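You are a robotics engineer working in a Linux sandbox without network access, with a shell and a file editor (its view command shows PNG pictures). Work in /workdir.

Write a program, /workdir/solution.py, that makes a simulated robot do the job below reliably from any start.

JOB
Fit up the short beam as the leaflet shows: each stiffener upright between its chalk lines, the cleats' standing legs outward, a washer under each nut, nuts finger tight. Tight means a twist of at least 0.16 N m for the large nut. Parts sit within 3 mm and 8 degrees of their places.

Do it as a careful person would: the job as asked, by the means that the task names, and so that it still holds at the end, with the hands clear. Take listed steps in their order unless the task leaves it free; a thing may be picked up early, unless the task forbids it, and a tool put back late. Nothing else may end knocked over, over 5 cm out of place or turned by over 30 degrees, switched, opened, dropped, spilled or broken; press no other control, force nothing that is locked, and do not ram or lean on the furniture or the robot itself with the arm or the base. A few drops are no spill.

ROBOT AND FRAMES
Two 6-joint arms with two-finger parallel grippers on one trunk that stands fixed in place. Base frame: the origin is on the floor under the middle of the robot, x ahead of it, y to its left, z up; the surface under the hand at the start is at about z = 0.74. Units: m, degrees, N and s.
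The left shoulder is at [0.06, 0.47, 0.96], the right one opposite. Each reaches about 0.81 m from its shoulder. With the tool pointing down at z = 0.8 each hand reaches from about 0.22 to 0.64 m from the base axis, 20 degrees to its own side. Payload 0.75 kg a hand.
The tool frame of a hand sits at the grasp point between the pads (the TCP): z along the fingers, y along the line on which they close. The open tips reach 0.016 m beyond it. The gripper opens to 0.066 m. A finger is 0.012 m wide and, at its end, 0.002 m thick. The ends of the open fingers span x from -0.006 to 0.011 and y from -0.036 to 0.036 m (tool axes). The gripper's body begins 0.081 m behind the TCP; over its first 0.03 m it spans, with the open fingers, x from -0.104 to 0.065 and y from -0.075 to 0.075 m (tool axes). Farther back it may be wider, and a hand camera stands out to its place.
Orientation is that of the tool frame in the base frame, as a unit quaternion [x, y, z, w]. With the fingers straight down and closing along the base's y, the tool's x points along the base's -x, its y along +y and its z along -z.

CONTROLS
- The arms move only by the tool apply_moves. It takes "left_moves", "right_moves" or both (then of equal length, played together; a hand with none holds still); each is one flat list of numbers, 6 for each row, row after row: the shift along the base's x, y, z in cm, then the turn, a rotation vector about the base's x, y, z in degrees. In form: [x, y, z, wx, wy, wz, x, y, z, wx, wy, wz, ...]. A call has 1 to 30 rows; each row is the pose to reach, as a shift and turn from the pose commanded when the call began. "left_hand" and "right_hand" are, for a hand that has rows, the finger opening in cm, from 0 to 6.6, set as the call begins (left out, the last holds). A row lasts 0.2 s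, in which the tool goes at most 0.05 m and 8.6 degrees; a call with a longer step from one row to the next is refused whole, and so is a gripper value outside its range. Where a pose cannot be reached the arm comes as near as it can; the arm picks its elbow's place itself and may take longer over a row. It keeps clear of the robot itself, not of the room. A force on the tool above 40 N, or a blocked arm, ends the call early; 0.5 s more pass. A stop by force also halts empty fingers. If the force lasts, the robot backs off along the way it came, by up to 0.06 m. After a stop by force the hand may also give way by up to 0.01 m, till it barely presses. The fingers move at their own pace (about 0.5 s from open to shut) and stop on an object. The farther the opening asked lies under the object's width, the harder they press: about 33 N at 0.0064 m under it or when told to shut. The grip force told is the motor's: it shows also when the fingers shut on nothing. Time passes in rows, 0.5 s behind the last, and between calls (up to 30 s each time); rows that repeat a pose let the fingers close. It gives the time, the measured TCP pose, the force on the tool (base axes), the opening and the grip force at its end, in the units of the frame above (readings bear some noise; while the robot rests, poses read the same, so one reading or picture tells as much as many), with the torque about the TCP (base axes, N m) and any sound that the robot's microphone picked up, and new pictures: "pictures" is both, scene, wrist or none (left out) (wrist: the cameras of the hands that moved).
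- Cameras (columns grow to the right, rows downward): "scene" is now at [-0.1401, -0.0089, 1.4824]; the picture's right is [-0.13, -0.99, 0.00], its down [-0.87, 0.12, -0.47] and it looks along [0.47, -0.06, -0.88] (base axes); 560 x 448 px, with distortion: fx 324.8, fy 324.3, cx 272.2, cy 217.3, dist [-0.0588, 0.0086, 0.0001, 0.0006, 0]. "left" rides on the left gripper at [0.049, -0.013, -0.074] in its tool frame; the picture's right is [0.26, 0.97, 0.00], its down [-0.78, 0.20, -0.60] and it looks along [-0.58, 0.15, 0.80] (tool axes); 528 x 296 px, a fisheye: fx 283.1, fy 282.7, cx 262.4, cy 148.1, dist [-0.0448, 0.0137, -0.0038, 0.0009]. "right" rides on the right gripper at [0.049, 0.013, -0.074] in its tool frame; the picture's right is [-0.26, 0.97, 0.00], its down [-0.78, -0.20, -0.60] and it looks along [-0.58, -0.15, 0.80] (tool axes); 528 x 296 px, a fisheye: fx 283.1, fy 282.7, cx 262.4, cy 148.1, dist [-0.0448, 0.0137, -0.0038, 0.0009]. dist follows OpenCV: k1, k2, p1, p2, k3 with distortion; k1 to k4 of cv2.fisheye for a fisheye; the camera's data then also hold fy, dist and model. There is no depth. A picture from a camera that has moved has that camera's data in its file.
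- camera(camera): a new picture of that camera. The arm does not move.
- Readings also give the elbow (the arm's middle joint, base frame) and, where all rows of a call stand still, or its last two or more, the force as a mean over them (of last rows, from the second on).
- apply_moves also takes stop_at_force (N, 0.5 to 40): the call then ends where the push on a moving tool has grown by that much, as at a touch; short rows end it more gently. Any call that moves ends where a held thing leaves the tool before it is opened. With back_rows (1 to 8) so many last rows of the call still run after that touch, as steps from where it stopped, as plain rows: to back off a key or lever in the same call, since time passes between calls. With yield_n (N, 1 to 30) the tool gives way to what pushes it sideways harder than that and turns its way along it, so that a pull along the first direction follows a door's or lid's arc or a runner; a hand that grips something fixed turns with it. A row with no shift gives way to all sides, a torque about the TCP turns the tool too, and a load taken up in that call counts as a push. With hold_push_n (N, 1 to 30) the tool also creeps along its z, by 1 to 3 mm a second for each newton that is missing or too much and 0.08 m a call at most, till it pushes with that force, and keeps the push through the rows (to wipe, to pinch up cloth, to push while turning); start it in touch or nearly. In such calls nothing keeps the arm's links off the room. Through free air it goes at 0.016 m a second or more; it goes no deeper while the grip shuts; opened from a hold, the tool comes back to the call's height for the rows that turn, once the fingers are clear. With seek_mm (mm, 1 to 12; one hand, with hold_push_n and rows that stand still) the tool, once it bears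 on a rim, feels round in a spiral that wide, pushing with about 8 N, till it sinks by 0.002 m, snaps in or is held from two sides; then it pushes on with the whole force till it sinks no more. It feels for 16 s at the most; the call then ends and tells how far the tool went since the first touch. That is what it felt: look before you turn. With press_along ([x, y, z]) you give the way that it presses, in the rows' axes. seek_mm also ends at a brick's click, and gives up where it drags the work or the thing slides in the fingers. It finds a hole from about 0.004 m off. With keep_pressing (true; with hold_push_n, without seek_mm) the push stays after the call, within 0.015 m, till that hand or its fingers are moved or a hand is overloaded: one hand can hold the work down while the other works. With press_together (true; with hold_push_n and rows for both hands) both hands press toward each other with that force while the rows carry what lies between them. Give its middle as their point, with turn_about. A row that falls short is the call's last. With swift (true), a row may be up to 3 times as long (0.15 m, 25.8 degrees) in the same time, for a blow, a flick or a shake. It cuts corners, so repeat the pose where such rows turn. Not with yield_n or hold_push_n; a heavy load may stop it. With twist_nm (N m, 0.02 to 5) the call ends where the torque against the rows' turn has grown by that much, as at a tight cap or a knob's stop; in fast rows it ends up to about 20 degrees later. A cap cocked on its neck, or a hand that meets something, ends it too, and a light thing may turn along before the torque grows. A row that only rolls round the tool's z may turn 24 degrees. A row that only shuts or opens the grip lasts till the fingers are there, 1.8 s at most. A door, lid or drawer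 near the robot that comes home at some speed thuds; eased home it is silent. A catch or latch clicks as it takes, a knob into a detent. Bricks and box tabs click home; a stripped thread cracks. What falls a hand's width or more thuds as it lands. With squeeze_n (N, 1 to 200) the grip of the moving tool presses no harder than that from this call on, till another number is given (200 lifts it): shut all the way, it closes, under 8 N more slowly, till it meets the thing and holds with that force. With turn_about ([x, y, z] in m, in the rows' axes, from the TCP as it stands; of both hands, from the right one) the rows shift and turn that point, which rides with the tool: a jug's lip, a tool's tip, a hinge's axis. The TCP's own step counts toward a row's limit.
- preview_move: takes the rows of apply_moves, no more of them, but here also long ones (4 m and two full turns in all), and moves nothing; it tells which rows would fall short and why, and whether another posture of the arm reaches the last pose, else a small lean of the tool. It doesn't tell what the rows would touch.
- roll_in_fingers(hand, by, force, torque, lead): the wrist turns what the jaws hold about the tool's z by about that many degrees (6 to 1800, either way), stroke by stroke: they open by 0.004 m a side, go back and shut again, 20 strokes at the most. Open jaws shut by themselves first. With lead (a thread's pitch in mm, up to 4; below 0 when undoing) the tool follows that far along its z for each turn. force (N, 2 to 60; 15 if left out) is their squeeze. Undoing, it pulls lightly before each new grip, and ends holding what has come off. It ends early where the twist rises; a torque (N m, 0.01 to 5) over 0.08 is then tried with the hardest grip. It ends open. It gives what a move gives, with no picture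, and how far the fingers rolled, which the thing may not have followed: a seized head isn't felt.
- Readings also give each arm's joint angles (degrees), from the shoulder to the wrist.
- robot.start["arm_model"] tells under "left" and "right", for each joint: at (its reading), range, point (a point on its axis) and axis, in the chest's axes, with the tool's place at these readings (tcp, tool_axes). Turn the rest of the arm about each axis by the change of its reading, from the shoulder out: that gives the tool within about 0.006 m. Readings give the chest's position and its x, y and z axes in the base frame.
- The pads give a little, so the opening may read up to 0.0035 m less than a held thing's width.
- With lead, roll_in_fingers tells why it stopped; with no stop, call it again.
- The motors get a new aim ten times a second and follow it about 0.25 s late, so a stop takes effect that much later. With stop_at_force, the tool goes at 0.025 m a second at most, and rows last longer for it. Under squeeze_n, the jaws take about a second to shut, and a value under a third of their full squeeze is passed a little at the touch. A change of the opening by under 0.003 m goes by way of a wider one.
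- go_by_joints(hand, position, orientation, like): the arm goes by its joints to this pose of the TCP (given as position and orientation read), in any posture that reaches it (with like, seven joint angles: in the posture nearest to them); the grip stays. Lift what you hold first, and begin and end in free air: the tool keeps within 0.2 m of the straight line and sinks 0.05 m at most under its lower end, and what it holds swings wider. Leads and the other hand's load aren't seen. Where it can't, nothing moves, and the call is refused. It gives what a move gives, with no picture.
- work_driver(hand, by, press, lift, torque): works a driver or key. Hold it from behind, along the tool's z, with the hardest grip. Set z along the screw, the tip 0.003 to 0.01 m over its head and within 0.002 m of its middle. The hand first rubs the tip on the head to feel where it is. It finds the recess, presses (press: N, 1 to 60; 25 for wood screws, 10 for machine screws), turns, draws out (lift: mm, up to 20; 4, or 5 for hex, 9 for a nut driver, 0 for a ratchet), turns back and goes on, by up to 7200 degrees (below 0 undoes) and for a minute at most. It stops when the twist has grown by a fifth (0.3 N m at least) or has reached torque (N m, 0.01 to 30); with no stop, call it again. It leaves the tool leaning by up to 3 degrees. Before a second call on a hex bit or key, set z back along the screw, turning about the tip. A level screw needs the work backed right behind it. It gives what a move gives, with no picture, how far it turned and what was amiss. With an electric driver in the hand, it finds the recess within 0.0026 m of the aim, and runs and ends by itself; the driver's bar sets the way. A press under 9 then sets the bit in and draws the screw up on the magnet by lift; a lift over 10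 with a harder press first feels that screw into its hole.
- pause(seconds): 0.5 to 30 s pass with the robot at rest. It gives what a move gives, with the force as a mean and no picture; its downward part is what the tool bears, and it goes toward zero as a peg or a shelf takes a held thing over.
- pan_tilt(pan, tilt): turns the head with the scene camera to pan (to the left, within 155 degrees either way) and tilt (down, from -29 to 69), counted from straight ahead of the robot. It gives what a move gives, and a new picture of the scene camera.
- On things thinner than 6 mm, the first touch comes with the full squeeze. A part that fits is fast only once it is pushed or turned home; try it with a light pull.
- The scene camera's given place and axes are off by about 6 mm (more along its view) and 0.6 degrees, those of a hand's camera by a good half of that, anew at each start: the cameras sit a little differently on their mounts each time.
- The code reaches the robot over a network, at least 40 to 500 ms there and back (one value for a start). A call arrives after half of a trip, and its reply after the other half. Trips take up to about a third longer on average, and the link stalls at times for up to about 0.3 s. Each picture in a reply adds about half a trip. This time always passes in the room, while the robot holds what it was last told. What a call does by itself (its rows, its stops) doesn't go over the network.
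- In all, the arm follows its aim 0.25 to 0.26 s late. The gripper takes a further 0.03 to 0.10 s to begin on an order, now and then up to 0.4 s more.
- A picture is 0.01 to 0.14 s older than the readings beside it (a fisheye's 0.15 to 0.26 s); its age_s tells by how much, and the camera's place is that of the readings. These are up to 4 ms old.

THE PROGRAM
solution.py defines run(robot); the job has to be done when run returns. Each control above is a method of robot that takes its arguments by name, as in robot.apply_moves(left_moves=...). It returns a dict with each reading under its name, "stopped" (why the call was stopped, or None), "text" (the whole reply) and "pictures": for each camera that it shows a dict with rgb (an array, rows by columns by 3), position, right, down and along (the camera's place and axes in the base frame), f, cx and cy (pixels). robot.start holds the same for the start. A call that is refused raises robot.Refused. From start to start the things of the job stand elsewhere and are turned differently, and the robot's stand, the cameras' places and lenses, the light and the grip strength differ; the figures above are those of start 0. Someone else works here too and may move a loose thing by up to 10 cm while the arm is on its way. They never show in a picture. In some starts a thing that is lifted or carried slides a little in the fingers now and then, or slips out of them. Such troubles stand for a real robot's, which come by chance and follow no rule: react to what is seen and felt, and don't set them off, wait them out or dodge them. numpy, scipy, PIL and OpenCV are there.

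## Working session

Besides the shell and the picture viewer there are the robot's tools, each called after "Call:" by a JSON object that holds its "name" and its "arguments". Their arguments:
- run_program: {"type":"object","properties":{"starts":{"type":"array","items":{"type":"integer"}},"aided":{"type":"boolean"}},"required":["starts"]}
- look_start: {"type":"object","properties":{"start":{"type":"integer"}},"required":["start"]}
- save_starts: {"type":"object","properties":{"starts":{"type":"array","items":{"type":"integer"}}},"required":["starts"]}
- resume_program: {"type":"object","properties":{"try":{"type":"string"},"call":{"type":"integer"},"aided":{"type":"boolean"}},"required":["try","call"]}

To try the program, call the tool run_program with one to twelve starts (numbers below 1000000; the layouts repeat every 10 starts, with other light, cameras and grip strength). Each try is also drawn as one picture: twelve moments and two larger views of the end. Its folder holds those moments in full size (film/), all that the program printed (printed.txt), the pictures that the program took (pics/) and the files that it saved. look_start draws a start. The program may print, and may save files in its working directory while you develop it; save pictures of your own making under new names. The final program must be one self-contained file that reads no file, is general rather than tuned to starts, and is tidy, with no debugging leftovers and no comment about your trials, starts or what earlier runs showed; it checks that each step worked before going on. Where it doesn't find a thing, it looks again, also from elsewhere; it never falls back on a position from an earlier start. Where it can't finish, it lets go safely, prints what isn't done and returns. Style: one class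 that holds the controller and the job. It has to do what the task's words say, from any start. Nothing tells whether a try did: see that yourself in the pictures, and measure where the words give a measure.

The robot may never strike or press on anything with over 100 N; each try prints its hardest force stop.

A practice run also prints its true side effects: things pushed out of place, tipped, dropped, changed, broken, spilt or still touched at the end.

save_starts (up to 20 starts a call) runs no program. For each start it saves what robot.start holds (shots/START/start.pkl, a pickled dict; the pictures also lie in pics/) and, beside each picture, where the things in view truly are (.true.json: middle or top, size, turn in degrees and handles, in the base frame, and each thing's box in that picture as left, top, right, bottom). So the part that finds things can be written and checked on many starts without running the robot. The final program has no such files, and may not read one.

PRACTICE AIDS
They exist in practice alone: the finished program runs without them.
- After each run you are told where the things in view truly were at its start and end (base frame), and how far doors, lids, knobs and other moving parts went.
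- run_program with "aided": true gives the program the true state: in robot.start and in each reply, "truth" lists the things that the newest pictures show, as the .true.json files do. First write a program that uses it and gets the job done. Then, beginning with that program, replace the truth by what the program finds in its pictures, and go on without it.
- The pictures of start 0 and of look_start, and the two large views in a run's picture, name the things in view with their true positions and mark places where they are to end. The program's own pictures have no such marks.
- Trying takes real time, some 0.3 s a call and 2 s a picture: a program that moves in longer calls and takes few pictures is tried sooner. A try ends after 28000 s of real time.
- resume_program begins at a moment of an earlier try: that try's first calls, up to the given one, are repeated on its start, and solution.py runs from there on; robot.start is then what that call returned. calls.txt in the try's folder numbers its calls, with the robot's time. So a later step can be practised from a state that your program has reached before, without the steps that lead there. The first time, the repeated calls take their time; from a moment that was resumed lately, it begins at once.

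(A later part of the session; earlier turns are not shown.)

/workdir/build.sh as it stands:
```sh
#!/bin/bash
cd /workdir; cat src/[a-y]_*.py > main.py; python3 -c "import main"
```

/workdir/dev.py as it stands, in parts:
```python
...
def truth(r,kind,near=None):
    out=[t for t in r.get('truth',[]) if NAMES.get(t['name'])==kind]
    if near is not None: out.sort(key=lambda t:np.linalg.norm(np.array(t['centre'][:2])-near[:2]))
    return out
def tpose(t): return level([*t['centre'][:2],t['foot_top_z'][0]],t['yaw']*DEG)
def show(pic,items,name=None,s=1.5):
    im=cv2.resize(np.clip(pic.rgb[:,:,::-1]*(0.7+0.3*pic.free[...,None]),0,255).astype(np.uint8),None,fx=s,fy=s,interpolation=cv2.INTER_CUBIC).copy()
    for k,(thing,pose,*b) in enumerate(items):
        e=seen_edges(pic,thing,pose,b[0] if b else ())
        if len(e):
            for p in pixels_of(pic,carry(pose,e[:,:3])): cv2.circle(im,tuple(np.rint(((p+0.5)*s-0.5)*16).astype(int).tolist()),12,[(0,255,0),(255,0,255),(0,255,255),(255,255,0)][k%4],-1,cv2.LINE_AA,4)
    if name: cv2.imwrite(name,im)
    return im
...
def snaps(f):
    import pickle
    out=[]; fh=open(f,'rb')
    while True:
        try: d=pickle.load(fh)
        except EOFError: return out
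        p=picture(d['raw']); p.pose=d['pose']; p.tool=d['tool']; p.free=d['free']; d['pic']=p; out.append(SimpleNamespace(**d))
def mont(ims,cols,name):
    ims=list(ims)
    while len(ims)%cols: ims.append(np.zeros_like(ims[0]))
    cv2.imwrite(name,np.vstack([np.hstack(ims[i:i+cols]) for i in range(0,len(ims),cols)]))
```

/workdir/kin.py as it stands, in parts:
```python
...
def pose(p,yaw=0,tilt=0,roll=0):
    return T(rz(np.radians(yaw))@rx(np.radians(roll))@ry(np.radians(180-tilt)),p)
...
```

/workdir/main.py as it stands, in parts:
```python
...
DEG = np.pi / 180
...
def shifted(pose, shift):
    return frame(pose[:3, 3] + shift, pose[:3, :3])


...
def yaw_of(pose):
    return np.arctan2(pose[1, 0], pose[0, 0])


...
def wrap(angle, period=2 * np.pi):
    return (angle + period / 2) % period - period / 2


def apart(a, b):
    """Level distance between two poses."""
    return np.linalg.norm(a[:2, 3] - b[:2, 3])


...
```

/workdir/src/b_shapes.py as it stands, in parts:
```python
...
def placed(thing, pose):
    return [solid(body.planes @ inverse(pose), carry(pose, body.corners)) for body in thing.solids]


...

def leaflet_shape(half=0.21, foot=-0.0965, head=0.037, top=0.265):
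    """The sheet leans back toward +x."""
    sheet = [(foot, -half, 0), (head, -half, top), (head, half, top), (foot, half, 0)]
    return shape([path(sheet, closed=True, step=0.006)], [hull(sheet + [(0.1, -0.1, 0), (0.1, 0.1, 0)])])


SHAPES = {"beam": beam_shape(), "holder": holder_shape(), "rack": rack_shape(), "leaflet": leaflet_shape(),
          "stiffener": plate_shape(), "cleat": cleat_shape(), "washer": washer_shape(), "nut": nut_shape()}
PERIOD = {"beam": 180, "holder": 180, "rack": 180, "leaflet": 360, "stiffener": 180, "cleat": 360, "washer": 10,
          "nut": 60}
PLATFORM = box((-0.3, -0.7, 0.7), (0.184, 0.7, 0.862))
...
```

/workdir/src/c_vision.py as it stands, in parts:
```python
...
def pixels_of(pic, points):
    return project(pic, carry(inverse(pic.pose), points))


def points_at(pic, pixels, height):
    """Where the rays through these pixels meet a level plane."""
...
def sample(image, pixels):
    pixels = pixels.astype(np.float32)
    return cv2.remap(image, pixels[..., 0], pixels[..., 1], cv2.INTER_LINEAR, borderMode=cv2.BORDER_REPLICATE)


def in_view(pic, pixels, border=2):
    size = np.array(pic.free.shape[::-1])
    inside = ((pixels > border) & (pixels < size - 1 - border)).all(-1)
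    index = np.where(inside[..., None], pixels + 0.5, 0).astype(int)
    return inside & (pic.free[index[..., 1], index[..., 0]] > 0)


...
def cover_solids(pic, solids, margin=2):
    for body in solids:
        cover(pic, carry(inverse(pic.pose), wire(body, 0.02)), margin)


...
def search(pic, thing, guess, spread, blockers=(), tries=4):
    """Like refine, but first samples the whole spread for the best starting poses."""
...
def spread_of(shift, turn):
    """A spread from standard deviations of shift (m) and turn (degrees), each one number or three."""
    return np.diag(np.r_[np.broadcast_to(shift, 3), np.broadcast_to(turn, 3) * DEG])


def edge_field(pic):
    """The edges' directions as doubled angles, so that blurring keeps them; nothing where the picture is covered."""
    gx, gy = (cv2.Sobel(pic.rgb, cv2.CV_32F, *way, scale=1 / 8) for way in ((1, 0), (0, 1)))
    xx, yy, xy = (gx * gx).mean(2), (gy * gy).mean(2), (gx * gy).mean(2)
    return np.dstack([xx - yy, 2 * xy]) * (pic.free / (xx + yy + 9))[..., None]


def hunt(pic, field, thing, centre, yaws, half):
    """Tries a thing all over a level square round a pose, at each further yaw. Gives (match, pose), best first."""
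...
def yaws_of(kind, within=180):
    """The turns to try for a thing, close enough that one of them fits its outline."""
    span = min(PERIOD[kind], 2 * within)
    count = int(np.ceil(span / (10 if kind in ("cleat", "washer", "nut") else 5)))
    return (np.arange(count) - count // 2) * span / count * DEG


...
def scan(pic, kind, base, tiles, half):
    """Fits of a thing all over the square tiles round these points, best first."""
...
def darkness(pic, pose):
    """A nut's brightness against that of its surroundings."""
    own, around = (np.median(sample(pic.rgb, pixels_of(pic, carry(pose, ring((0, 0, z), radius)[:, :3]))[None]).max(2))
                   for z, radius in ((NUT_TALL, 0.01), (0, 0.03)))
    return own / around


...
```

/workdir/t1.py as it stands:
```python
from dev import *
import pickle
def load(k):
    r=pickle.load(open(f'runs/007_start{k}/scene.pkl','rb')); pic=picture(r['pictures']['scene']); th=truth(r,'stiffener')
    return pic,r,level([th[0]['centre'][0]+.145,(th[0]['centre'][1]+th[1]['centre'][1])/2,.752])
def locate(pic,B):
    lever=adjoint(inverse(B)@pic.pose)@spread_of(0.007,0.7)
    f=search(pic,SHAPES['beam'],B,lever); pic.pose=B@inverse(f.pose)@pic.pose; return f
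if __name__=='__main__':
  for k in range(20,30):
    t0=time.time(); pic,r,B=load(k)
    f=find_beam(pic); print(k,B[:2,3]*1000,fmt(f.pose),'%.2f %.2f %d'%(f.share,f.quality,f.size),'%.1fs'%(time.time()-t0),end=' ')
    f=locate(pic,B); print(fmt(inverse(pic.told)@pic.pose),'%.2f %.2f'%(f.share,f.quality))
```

View /workdir/v/a.png

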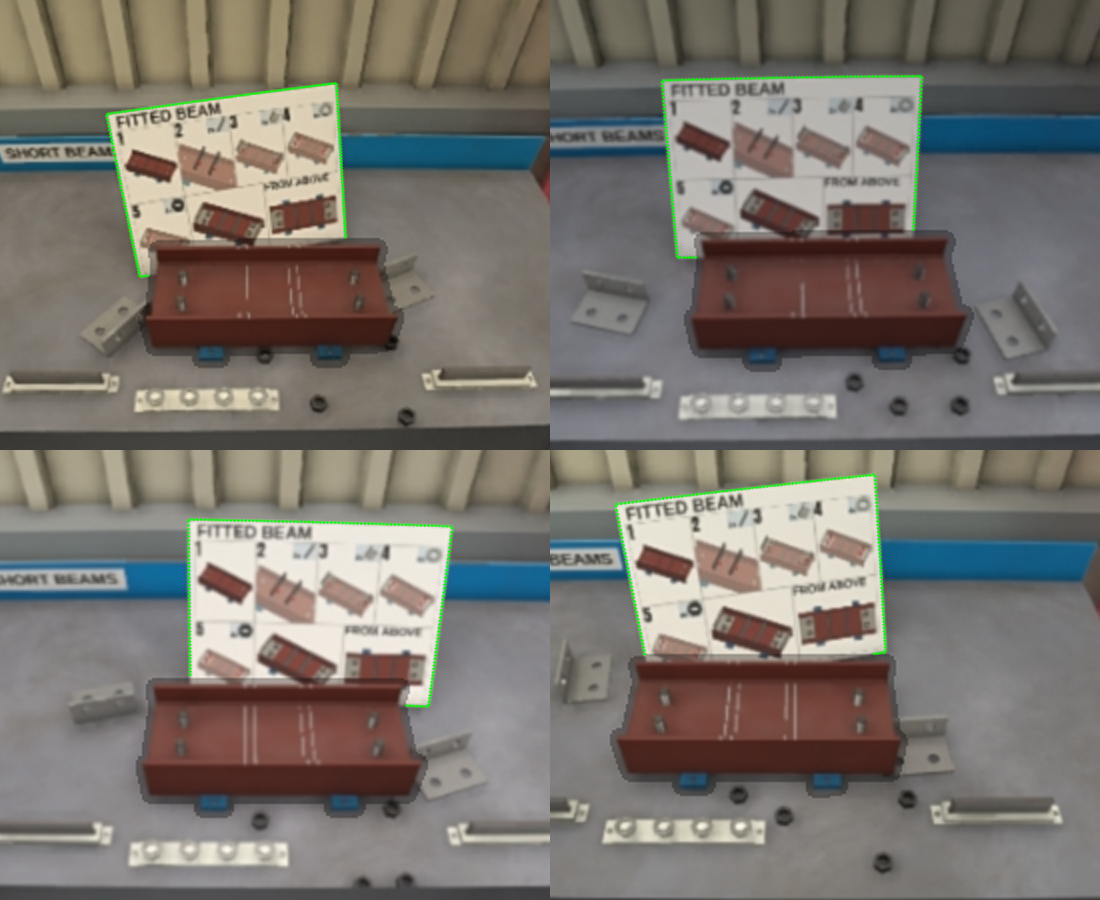

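```bash
cd /workdir && sed -i 's/def leaflet_shape(half=0.21, foot=-0.0965, head=0.037, top=0.265)/def leaflet_shape(half=0.2125, foot=-0.0893, head=0.06, top=0.266)/' src/b_shapes.py && ./build.sh && cat > t2.py <<'E'
from t1 import *
def tiles(B,z,x0,x1,y0,y1,half):
    return np.array([B[:3,3]*(1,1,0)+(x,y,z) for x in np.arange(x0+half,x1+half,2*half) for y in np.arange(y0+half,y1+half,2*half)])
def distinct(fits,d):
    out=[]
    for f in fits:
        if all(apart(f.pose,g.pose)>d for g in out): out.append(f)
    return out
ims=[]
for k in range(20,30):
    pic,r,B=load(k); locate(pic,B); cover_solids(pic,placed(SHAPES['beam'],B)+[PLATFORM],1); items=[]
    t0=time.time()
    h=hunt(pic,edge_field(pic),SHAPES['leaflet'],shifted(B,(.23,0,-.012)),yaws_of('leaflet',25),.16)
    f=max((search(pic,SHAPES['leaflet'],q,spread_of((.012,.012,.0005),(.05,.05,3))) for _,q in h[:3]),key=lambda f:f.value)
    print(k,'leaf',(f.pose[:2,3]-B[:2,3])*1000,round(yaw_of(f.pose)/DEG),'%.2f %.2f %.1fs'%(f.share,f.quality,time.time()-t0)); items.append((SHAPES['leaflet'],f.pose))
    cover_solids(pic,placed(SHAPES['leaflet'],f.pose))
    for kind,z,n in (('rack',.74,2),('stiffener',.743,4),('cleat',.74,4),('nut',.74,6)):
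        t0=time.time(); fits=distinct(scan(pic,kind,np.eye(4),tiles(B,z,-.3,.3,-.6,.6,.05),.05),.02)[:n]
        s=''
        for f in fits:
            t=truth(r,kind,f.pose[:3,3]); e=''
            if t: e=f"{(f.pose[:2,3]-t[0]['centre'][:2])*1000} {wrap(yaw_of(f.pose)/DEG-t[0]['yaw'],PERIOD[kind]):.0f}" if apart(f.pose,tpose(t[0]))<.02 else 'X'
            else: e=f"{(f.pose[:2,3]-B[:2,3])*1000} {yaw_of(f.pose)/DEG:.0f}"
            s+=f" | {e} s{f.share:.2f} q{f.quality:.2f} n{f.size:.0f}"+(f" d{darkness(pic,f.pose):.2f}" if kind=='nut' else '')
            items.append((SHAPES[kind],f.pose))
        print('  ',kind,'%.1fs'%(time.time()-t0),s)
    ims.append(show(pic,items,s=2)[200:600,150:950])
mont(ims,2,'v/a.png')
E
python3 t2.py
```

```text
20 leaf [229.6  59.9] 14 1.00 0.99 0.1s
   rack 3.2s  | [-139.2  350.1] -91 s0.76 q0.63 n38 | [-139.9  295.5] -91 s0.69 q0.56 n38
   stiffener 2.8s  | [-4.1  0.3] -3 s0.73 q0.58 n32 | [-4.6 -1.3] 2 s0.76 q0.56 n32 | X s0.73 q0.53 n32 | X s0.70 q0.52 n32
   cleat 3.4s  | [1.3 0.1] -1 s0.86 q0.68 n47 | X s0.56 q0.38 n56 | X s0.59 q0.36 n57 | X s0.48 q0.35 n55
   nut 0.5s  | X s0.71 q0.54 n10 d1.17 | [-0.6 -1. ] 9 s0.81 q0.70 n8 d0.54 | X s0.55 q0.50 n10 d1.11 | X s0.70 q0.53 n9 d1.16 | X s0.67 q0.46 n10 d1.06 | X s0.46 q0.38 n9 d1.02
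21 leaf [256.1  -7.1] 10 1.00 0.98 0.1s
   rack 3.8s  | [-175.3  104.3] -90 s0.97 q0.78 n38 | [-138.7 -350.2] -89 s0.74 q0.60 n36
   stiffener 2.8s  | X s0.95 q0.68 n32 | X s0.93 q0.66 n32 | [-5.  -1.1] -3 s0.78 q0.62 n31 | X s0.77 q0.55 n31
   cleat 3.8s  | [1.9 2.4] 0 s0.93 q0.69 n57 | [ 4.2 -1.7] 1 s0.85 q0.62 n49 | X s0.67 q0.45 n55 | X s0.59 q0.42 n59
   nut 1.0s  | [-2.   0.3] -3 s0.83 q0.74 n10 d0.46 | [-1.1 -0. ] 12 s0.79 q0.70 n10 d0.52 | [-2.5  1.5] -10 s0.74 q0.65 n10 d0.42 | X s0.79 q0.58 n11 d1.17 | X s0.72 q0.58 n10 d1.17 | X s0.73 q0.55 n10 d1.15
22 leaf [259.1 -62. ] -8 1.00 0.99 0.1s
   rack 4.1s  | [-175.4  104.1] -90 s0.94 q0.73 n41 | [-140.5  350.1] 85 s0.75 q0.53 n39
   stiffener 3.5s  | [-4.9 -1.2] -3 s0.72 q0.62 n33 | [0.6 0.4] -5 s0.72 q0.55 n33 | X s0.79 q0.55 n35 | X s0.68 q0.50 n35
   cleat 4.5s  | [2.5 2.4] 1 s0.92 q0.68 n57 | [ 0.  -1.4] -0 s0.78 q0.52 n46 | X s0.52 q0.39 n61 | X s0.68 q0.45 n51
   nut 0.8s  | [-0.3  0. ] -15 s0.85 q0.71 n12 d0.58 | [ 0.1 -0.7] -9 s0.80 q0.69 n11 d0.52 | [ 1.1 -0.9] -15 s0.84 q0.69 n11 d0.56 | X s0.75 q0.56 n11 d1.17 | X s0.62 q0.51 n12 d1.11 | X s0.61 q0.49 n11 d1.16
23 leaf [219.5  49.9] 1 1.00 0.99 0.1s
   rack 4.0s  | [-141.6  350.5] -90 s0.75 q0.53 n42 | [-141.7 -350.5] -87 s0.74 q0.50 n41
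   stiffener 3.4s  | [-5.4  6.7] -0 s0.69 q0.61 n35 | [-6.  -1.5] -0 s0.69 q0.60 n35 | X s0.75 q0.53 n35 | X s0.70 q0.45 n35
   cleat 4.7s  | [1.3 3.1] 1 s0.92 q0.68 n62 | [ 1.8 -2.2] -1 s0.89 q0.65 n64 | X s0.54 q0.43 n55 | X s0.58 q0.43 n54
   nut 0.9s  | [-1.1  0.9] -21 s0.84 q0.69 n12 d0.55 | [-0.3 -0.7] -3 s0.82 q0.68 n11 d0.52 | [ 0.4 -0. ] -16 s0.84 q0.66 n8 d0.56 | X s0.69 q0.50 n10 d1.14 | X s0.65 q0.50 n10 d1.19 | X s0.53 q0.39 n11 d1.16
24 leaf [264.5 -43.9] -4 1.00 0.98 0.2s
   rack 4.3s  | [-175.9  104. ] -90 s0.90 q0.72 n42 | [-138.6  350.2] 87 s0.71 q0.51 n40
   stiffener 3.0s  | [-3.2 -0.5] -0 s0.67 q0.61 n35 | X s0.73 q0.50 n36 | [-1.6  1.1] -0 s0.68 q0.52 n35 | X s0.72 q0.48 n36
   cleat 4.9s  | [4.8 4.8] 1 s0.92 q0.63 n56 | [-0.2  1.8] 4 s0.81 q0.51 n49 | X s0.54 q0.40 n61 | X s0.56 q0.37 n62
   nut 0.9s  | [-2.1 -1.5] -4 s0.87 q0.68 n12 d0.53 | [-0.6  0.6] 21 s0.78 q0.66 n11 d0.50 | [0.5 0.5] 18 s0.76 q0.62 n12 d0.52 | X s0.79 q0.56 n12 d1.03 | X s0.73 q0.55 n12 d1.03 | X s0.64 q0.56 n12 d1.06
25 leaf [217.1 -64.7] -2 1.00 0.98 0.1s
   rack 4.2s  | [-139.4 -340.8] -88 s0.79 q0.55 n42 | [-142.   350.3] -90 s0.76 q0.52 n42
   stiffener 3.3s  | [-5.8 -1.6] -0 s0.65 q0.59 n35 | [-1.3  0.8] 1 s0.62 q0.52 n35 | X s0.77 q0.47 n36 | X s0.65 q0.48 n35
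   cleat 4.7s  | [ 2.2 -1.5] -0 s0.90 q0.66 n53 | [-1.  -1.1] -2 s0.85 q0.51 n46 | X s0.61 q0.42 n54 | X s0.47 q0.34 n63
   nut 0.8s  | [-1.4 -0.1] 5 s0.77 q0.70 n11 d0.54 | [-1.5  1.4] 8 s0.75 q0.63 n10 d0.51 | X s0.69 q0.55 n10 d1.18 | X s0.57 q0.39 n11 d0.92 | X s0.41 q0.33 n11 d1.09
26 leaf [277.  19.] -7 1.00 0.98 0.1s
   rack 4.1s  | [-175.5  104. ] -90 s0.98 q0.78 n38 | [-175.4   77.1] -90 s0.82 q0.67 n38
   stiffener 2.9s  | [-4.5 -0.9] 0 s0.72 q0.70 n32 | X s0.78 q0.54 n33 | [-1.4  0.2] 0 s0.70 q0.56 n32 | X s0.58 q0.46 n32
   cleat 4.3s  | [-2.5 -1.6] 1 s0.89 q0.62 n57 | [2.9 0.6] -0 s0.86 q0.65 n45 | X s0.60 q0.42 n57 | X s0.53 q0.40 n59
   nut 0.9s  | [-0.2  0.1] 22 s0.82 q0.68 n11 d0.56 | [-0.3 -0.7] -17 s0.80 q0.67 n11 d0.55 | [ 0.2 -1.6] 9 s0.83 q0.68 n11 d0.58 | [-1.4 -2. ] -15 s0.81 q0.69 n11 d0.47 | X s0.78 q0.63 n11 d1.02 | X s0.77 q0.60 n11 d1.07
27 leaf [305.9 -46.1] -3 1.00 0.98 0.1s
   rack 4.0s  | [-175.1  104.4] -90 s0.97 q0.80 n34 | [-158.4 -341.3] -89 s0.83 q0.59 n32
   stiffener 3.2s  | [-1.7  0.4] 1 s0.93 q0.73 n29 | [-2.4 -0.9] 0 s0.72 q0.70 n29 | X s0.73 q0.51 n29 | X s0.62 q0.45 n29
   cleat 4.1s  | [2.7 0.9] 3 s0.95 q0.72 n48 | X s0.63 q0.49 n49 | X s0.63 q0.45 n50 | [-7.4 -0.6] -1 s0.83 q0.57 n39
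   nut 0.9s  | [-0.6 -0. ] -6 s0.80 q0.73 n10 d0.54 | [-0.7  1.4] 2 s0.81 q0.70 n10 d0.54 | X s0.83 q0.66 n10 d1.44 | [ 0.7 -1.7] 6 s0.77 q0.70 n9 d0.52 | X s0.90 q0.63 n9 d1.48 | X s0.67 q0.56 n10 d1.54
28 leaf [263.7  12.9] 0 1.00 0.99 0.1s
   rack 4.4s  | [-175.5  104.1] -90 s0.90 q0.73 n39 | [-175.5   77.6] -91 s0.81 q0.64 n39
   stiffener 3.5s  | X s0.82 q0.70 n34 | [-4.9  1.3] 1 s0.67 q0.65 n33 | X s0.71 q0.63 n34 | [ 0.1 -0.7] 0 s0.70 q0.53 n33
   cleat 4.6s  | [ 3.8 -3. ] 0 s0.81 q0.55 n54 | [0.3 1.4] -1 s0.79 q0.56 n45 | X s0.64 q0.41 n56 | X s0.46 q0.36 n56
   nut 0.8s  | [ 0.6 -0.5] 26 s0.81 q0.70 n11 d0.55 | [ 0.6 -0.2] 12 s0.81 q0.65 n11 d0.57 | X s0.66 q0.58 n11 d1.15 | [ 1.4 -2.4] -17 s0.78 q0.58 n11 d0.57 | X s0.67 q0.56 n11 d1.10 | [ 2.8 -0.2] -19 s0.79 q0.65 n8 d0.51
29 leaf [245.9   9.1] 13 1.00 0.99 0.1s
   rack 4.2s  | [-176.2  104. ] -90 s0.84 q0.71 n44 | [-132.   350.3] 85 s0.62 q0.48 n41
   stiffener 3.3s  | [-0.5 -0.1] -0 s0.72 q0.63 n36 | X s0.84 q0.58 n37 | X s0.74 q0.57 n36 | [ 2.7 -0.3] -2 s0.71 q0.51 n36
   cleat 4.7s  | [3.6 1.9] 1 s0.85 q0.62 n54 | [-0.5 -1.7] 2 s0.95 q0.67 n40 | X s0.60 q0.41 n63 | X s0.52 q0.36 n62
   nut 0.8s  | [-1.4 -1.1] 4 s0.83 q0.71 n12 d0.54 | [0.4 0.3] -19 s0.81 q0.67 n12 d0.59 | X s0.72 q0.57 n12 d1.11 | X s0.71 q0.54 n12 d1.06 | [0.  0.4] 8 s0.78 q0.58 n11 d0.62 | X s0.57 q0.39 n11 d0.88
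```

```bash
cd /workdir && cat > t2.py <<'E'
from t1 import *
ims=[]
for k in (20,21,24,25,27,29):
    pic,r,B=load(k); locate(pic,B); cover_solids(pic,placed(SHAPES['beam'],B)+[PLATFORM],1)
    P=np.array([B[:3,3]+(x,y,-.012) for x in np.linspace(-.22,.1,15) for y in np.linspace(-.5,.5,40)]); px=pixels_of(pic,P); px=px[in_view(pic,px)]
    c=np.median(sample(pic.rgb,px[None])[0],0); t=pic.rgb/c
    im=np.clip(128+(t-1)*128,0,255)[:,:,::-1].astype(np.uint8)
    ims.append(cv2.resize(im[170:310,120:460],None,fx=2.8,fy=2.8,interpolation=cv2.INTER_CUBIC))
mont(ims,2,'v/a.png')
E
python3 t2.py
```

```text
(no output)
```

View /workdir/v/a.png

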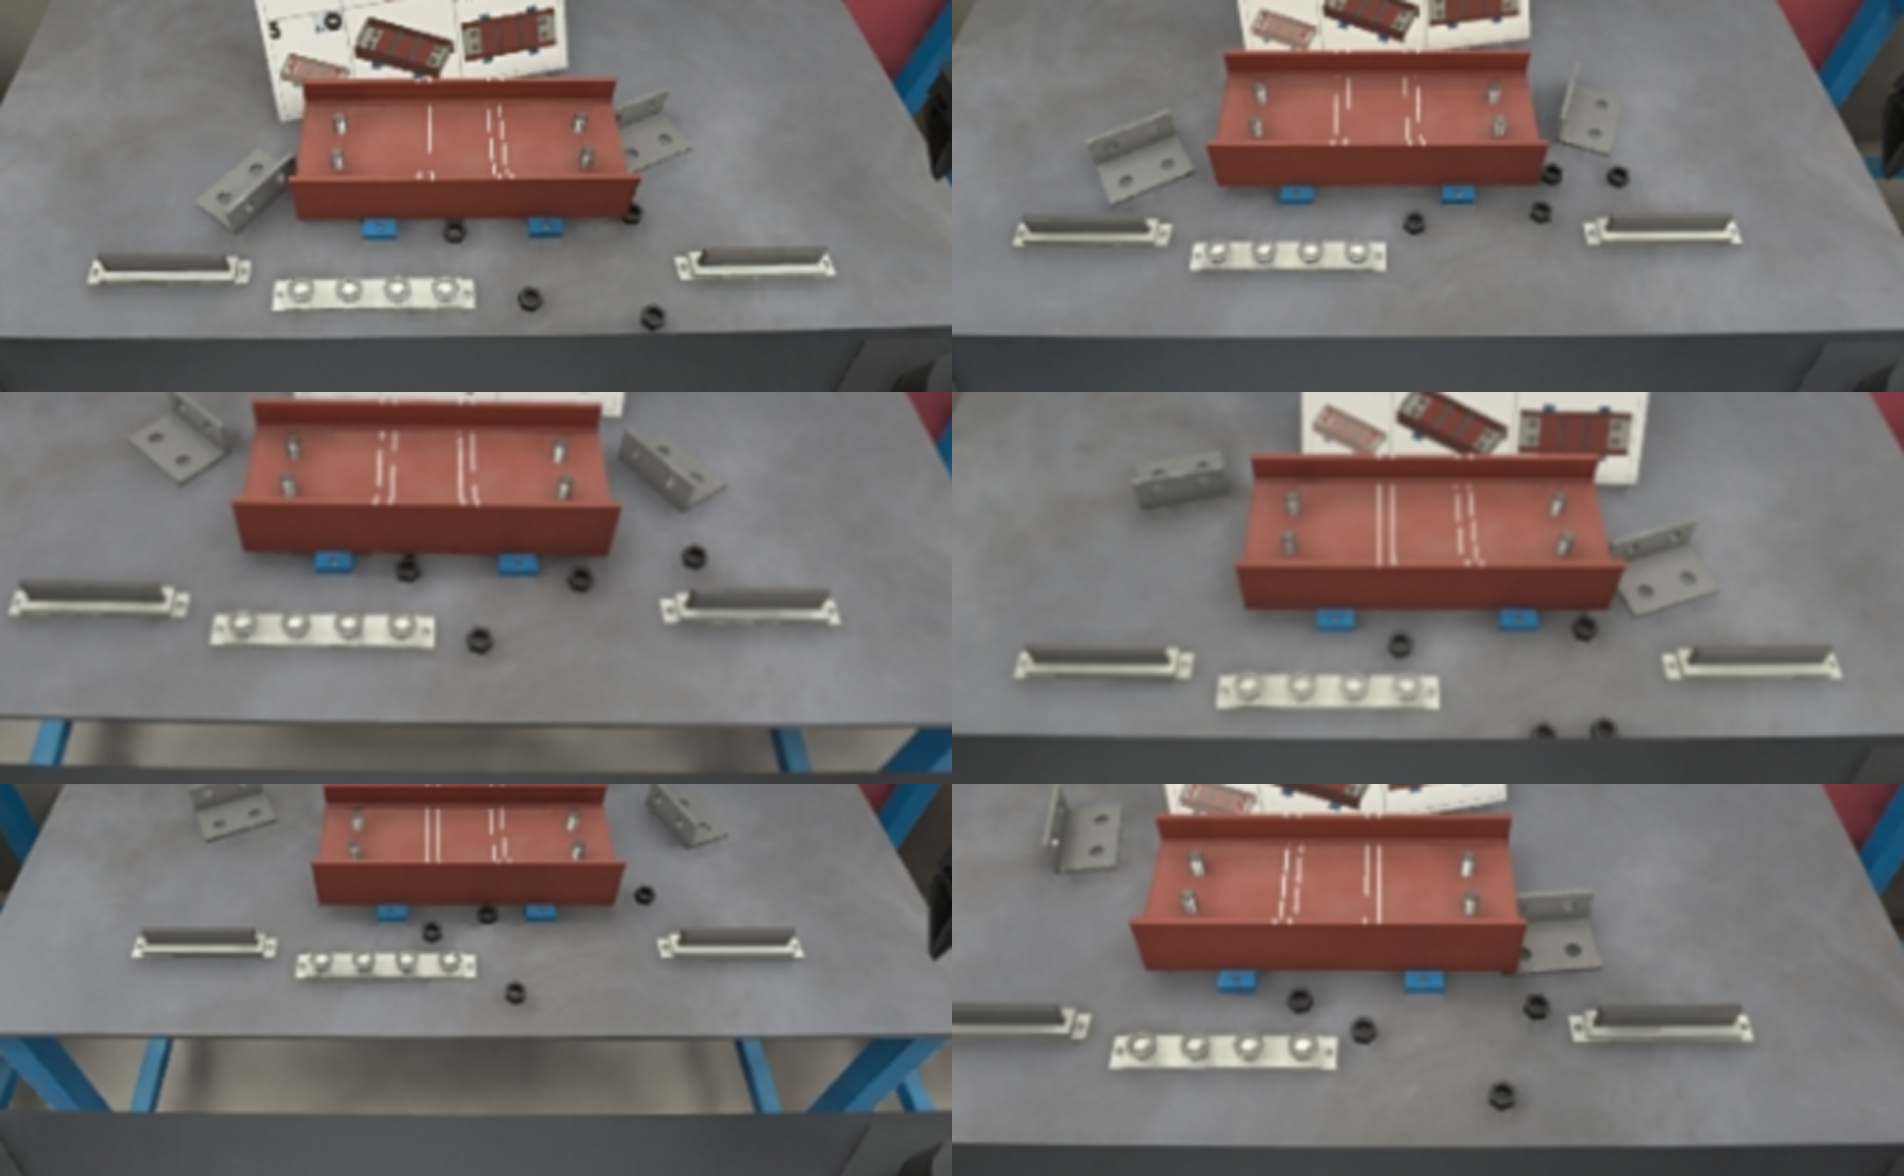

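```bash
cd /workdir && cat > t2.py <<'E'
from t1 import *
def bench(pic):
    v,u=np.nonzero(pic.free[::4,::4]); px=np.c_[u,v]*4; P=points_at(pic,px,.74); ok=(abs(P[:,1])<.55)&(P[:,0]>.25)&(P[:,0]<.75)
    return np.median(pic.rgb[px[ok,1],px[ok,0]],0)
def vis(pic):
    t=cv2.GaussianBlur(pic.rgb,(0,0),1)/bench(pic); L=t.mean(2); g=(t[...,1]-t[...,2])/L; rr=(t[...,0]-t[...,1])/L
    im=np.clip(L*100,0,255)[...,None].repeat(3,2)
    im[(g>.05)&(rr<.03)]=(0,200,0); im[L>1.3]=(0,255,255); im[L<.72]=(255,100,0); im[L<.5]=(255,0,255); im[pic.free==0]*=.3
    return im.astype(np.uint8)
ims=[]
for k in (20,21,24,25,27,29):
    pic,r,B=load(k); locate(pic,B); cover_solids(pic,placed(SHAPES['beam'],B),1)
    ims.append(cv2.resize(vis(pic)[140:330,110:450],(528,296),interpolation=cv2.INTER_NEAREST))
S=snaps('runs/006_start0/snaps.pkl'); print([s.tag for s in S])
for s in S[:12:2]:
    cover_solids(s.pic,placed(SHAPES['beam'],s.beam),3)
    ims+= [vis(s.pic),s.pic.rgb[:,:,::-1].astype(np.uint8)]
mont(ims,3,'v/a.png')
E
python3 t2.py
```

```text
['holder', 'holder', 'holder', 'holder', 'holder', 'rack', 'rack', 'rack', 'rack', 'rack', 'cleat', 'cleat', 'cleat', 'cleat', 'plate over', 'plate down', 'plate shut', 'plate up', 'plate up', 'plate up', 'plate beam', 'plate beam', 'plate in', 'plate placed', 'plate over', 'plate down', 'plate shut', 'plate up', 'plate up', 'plate up', 'plate beam', 'plate beam', 'plate in', 'plate placed', 'cleat over', 'cleat down', 'cleat shut', 'cleat up', 'cleat up', 'cleat up', 'cleat beam', 'cleat beam', 'cleat in', 'cleat in', 'cleat in', 'cleat in', 'cleat in', 'cleat in', 'cleat placed', 'cleat over', 'cleat down', 'cleat shut', 'cleat up', 'cleat up', 'cleat up', 'cleat beam', 'cleat beam', 'cleat in', 'cleat in', 'cleat in', 'cleat in', 'cleat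 in', 'cleat in', 'cleat placed']
```

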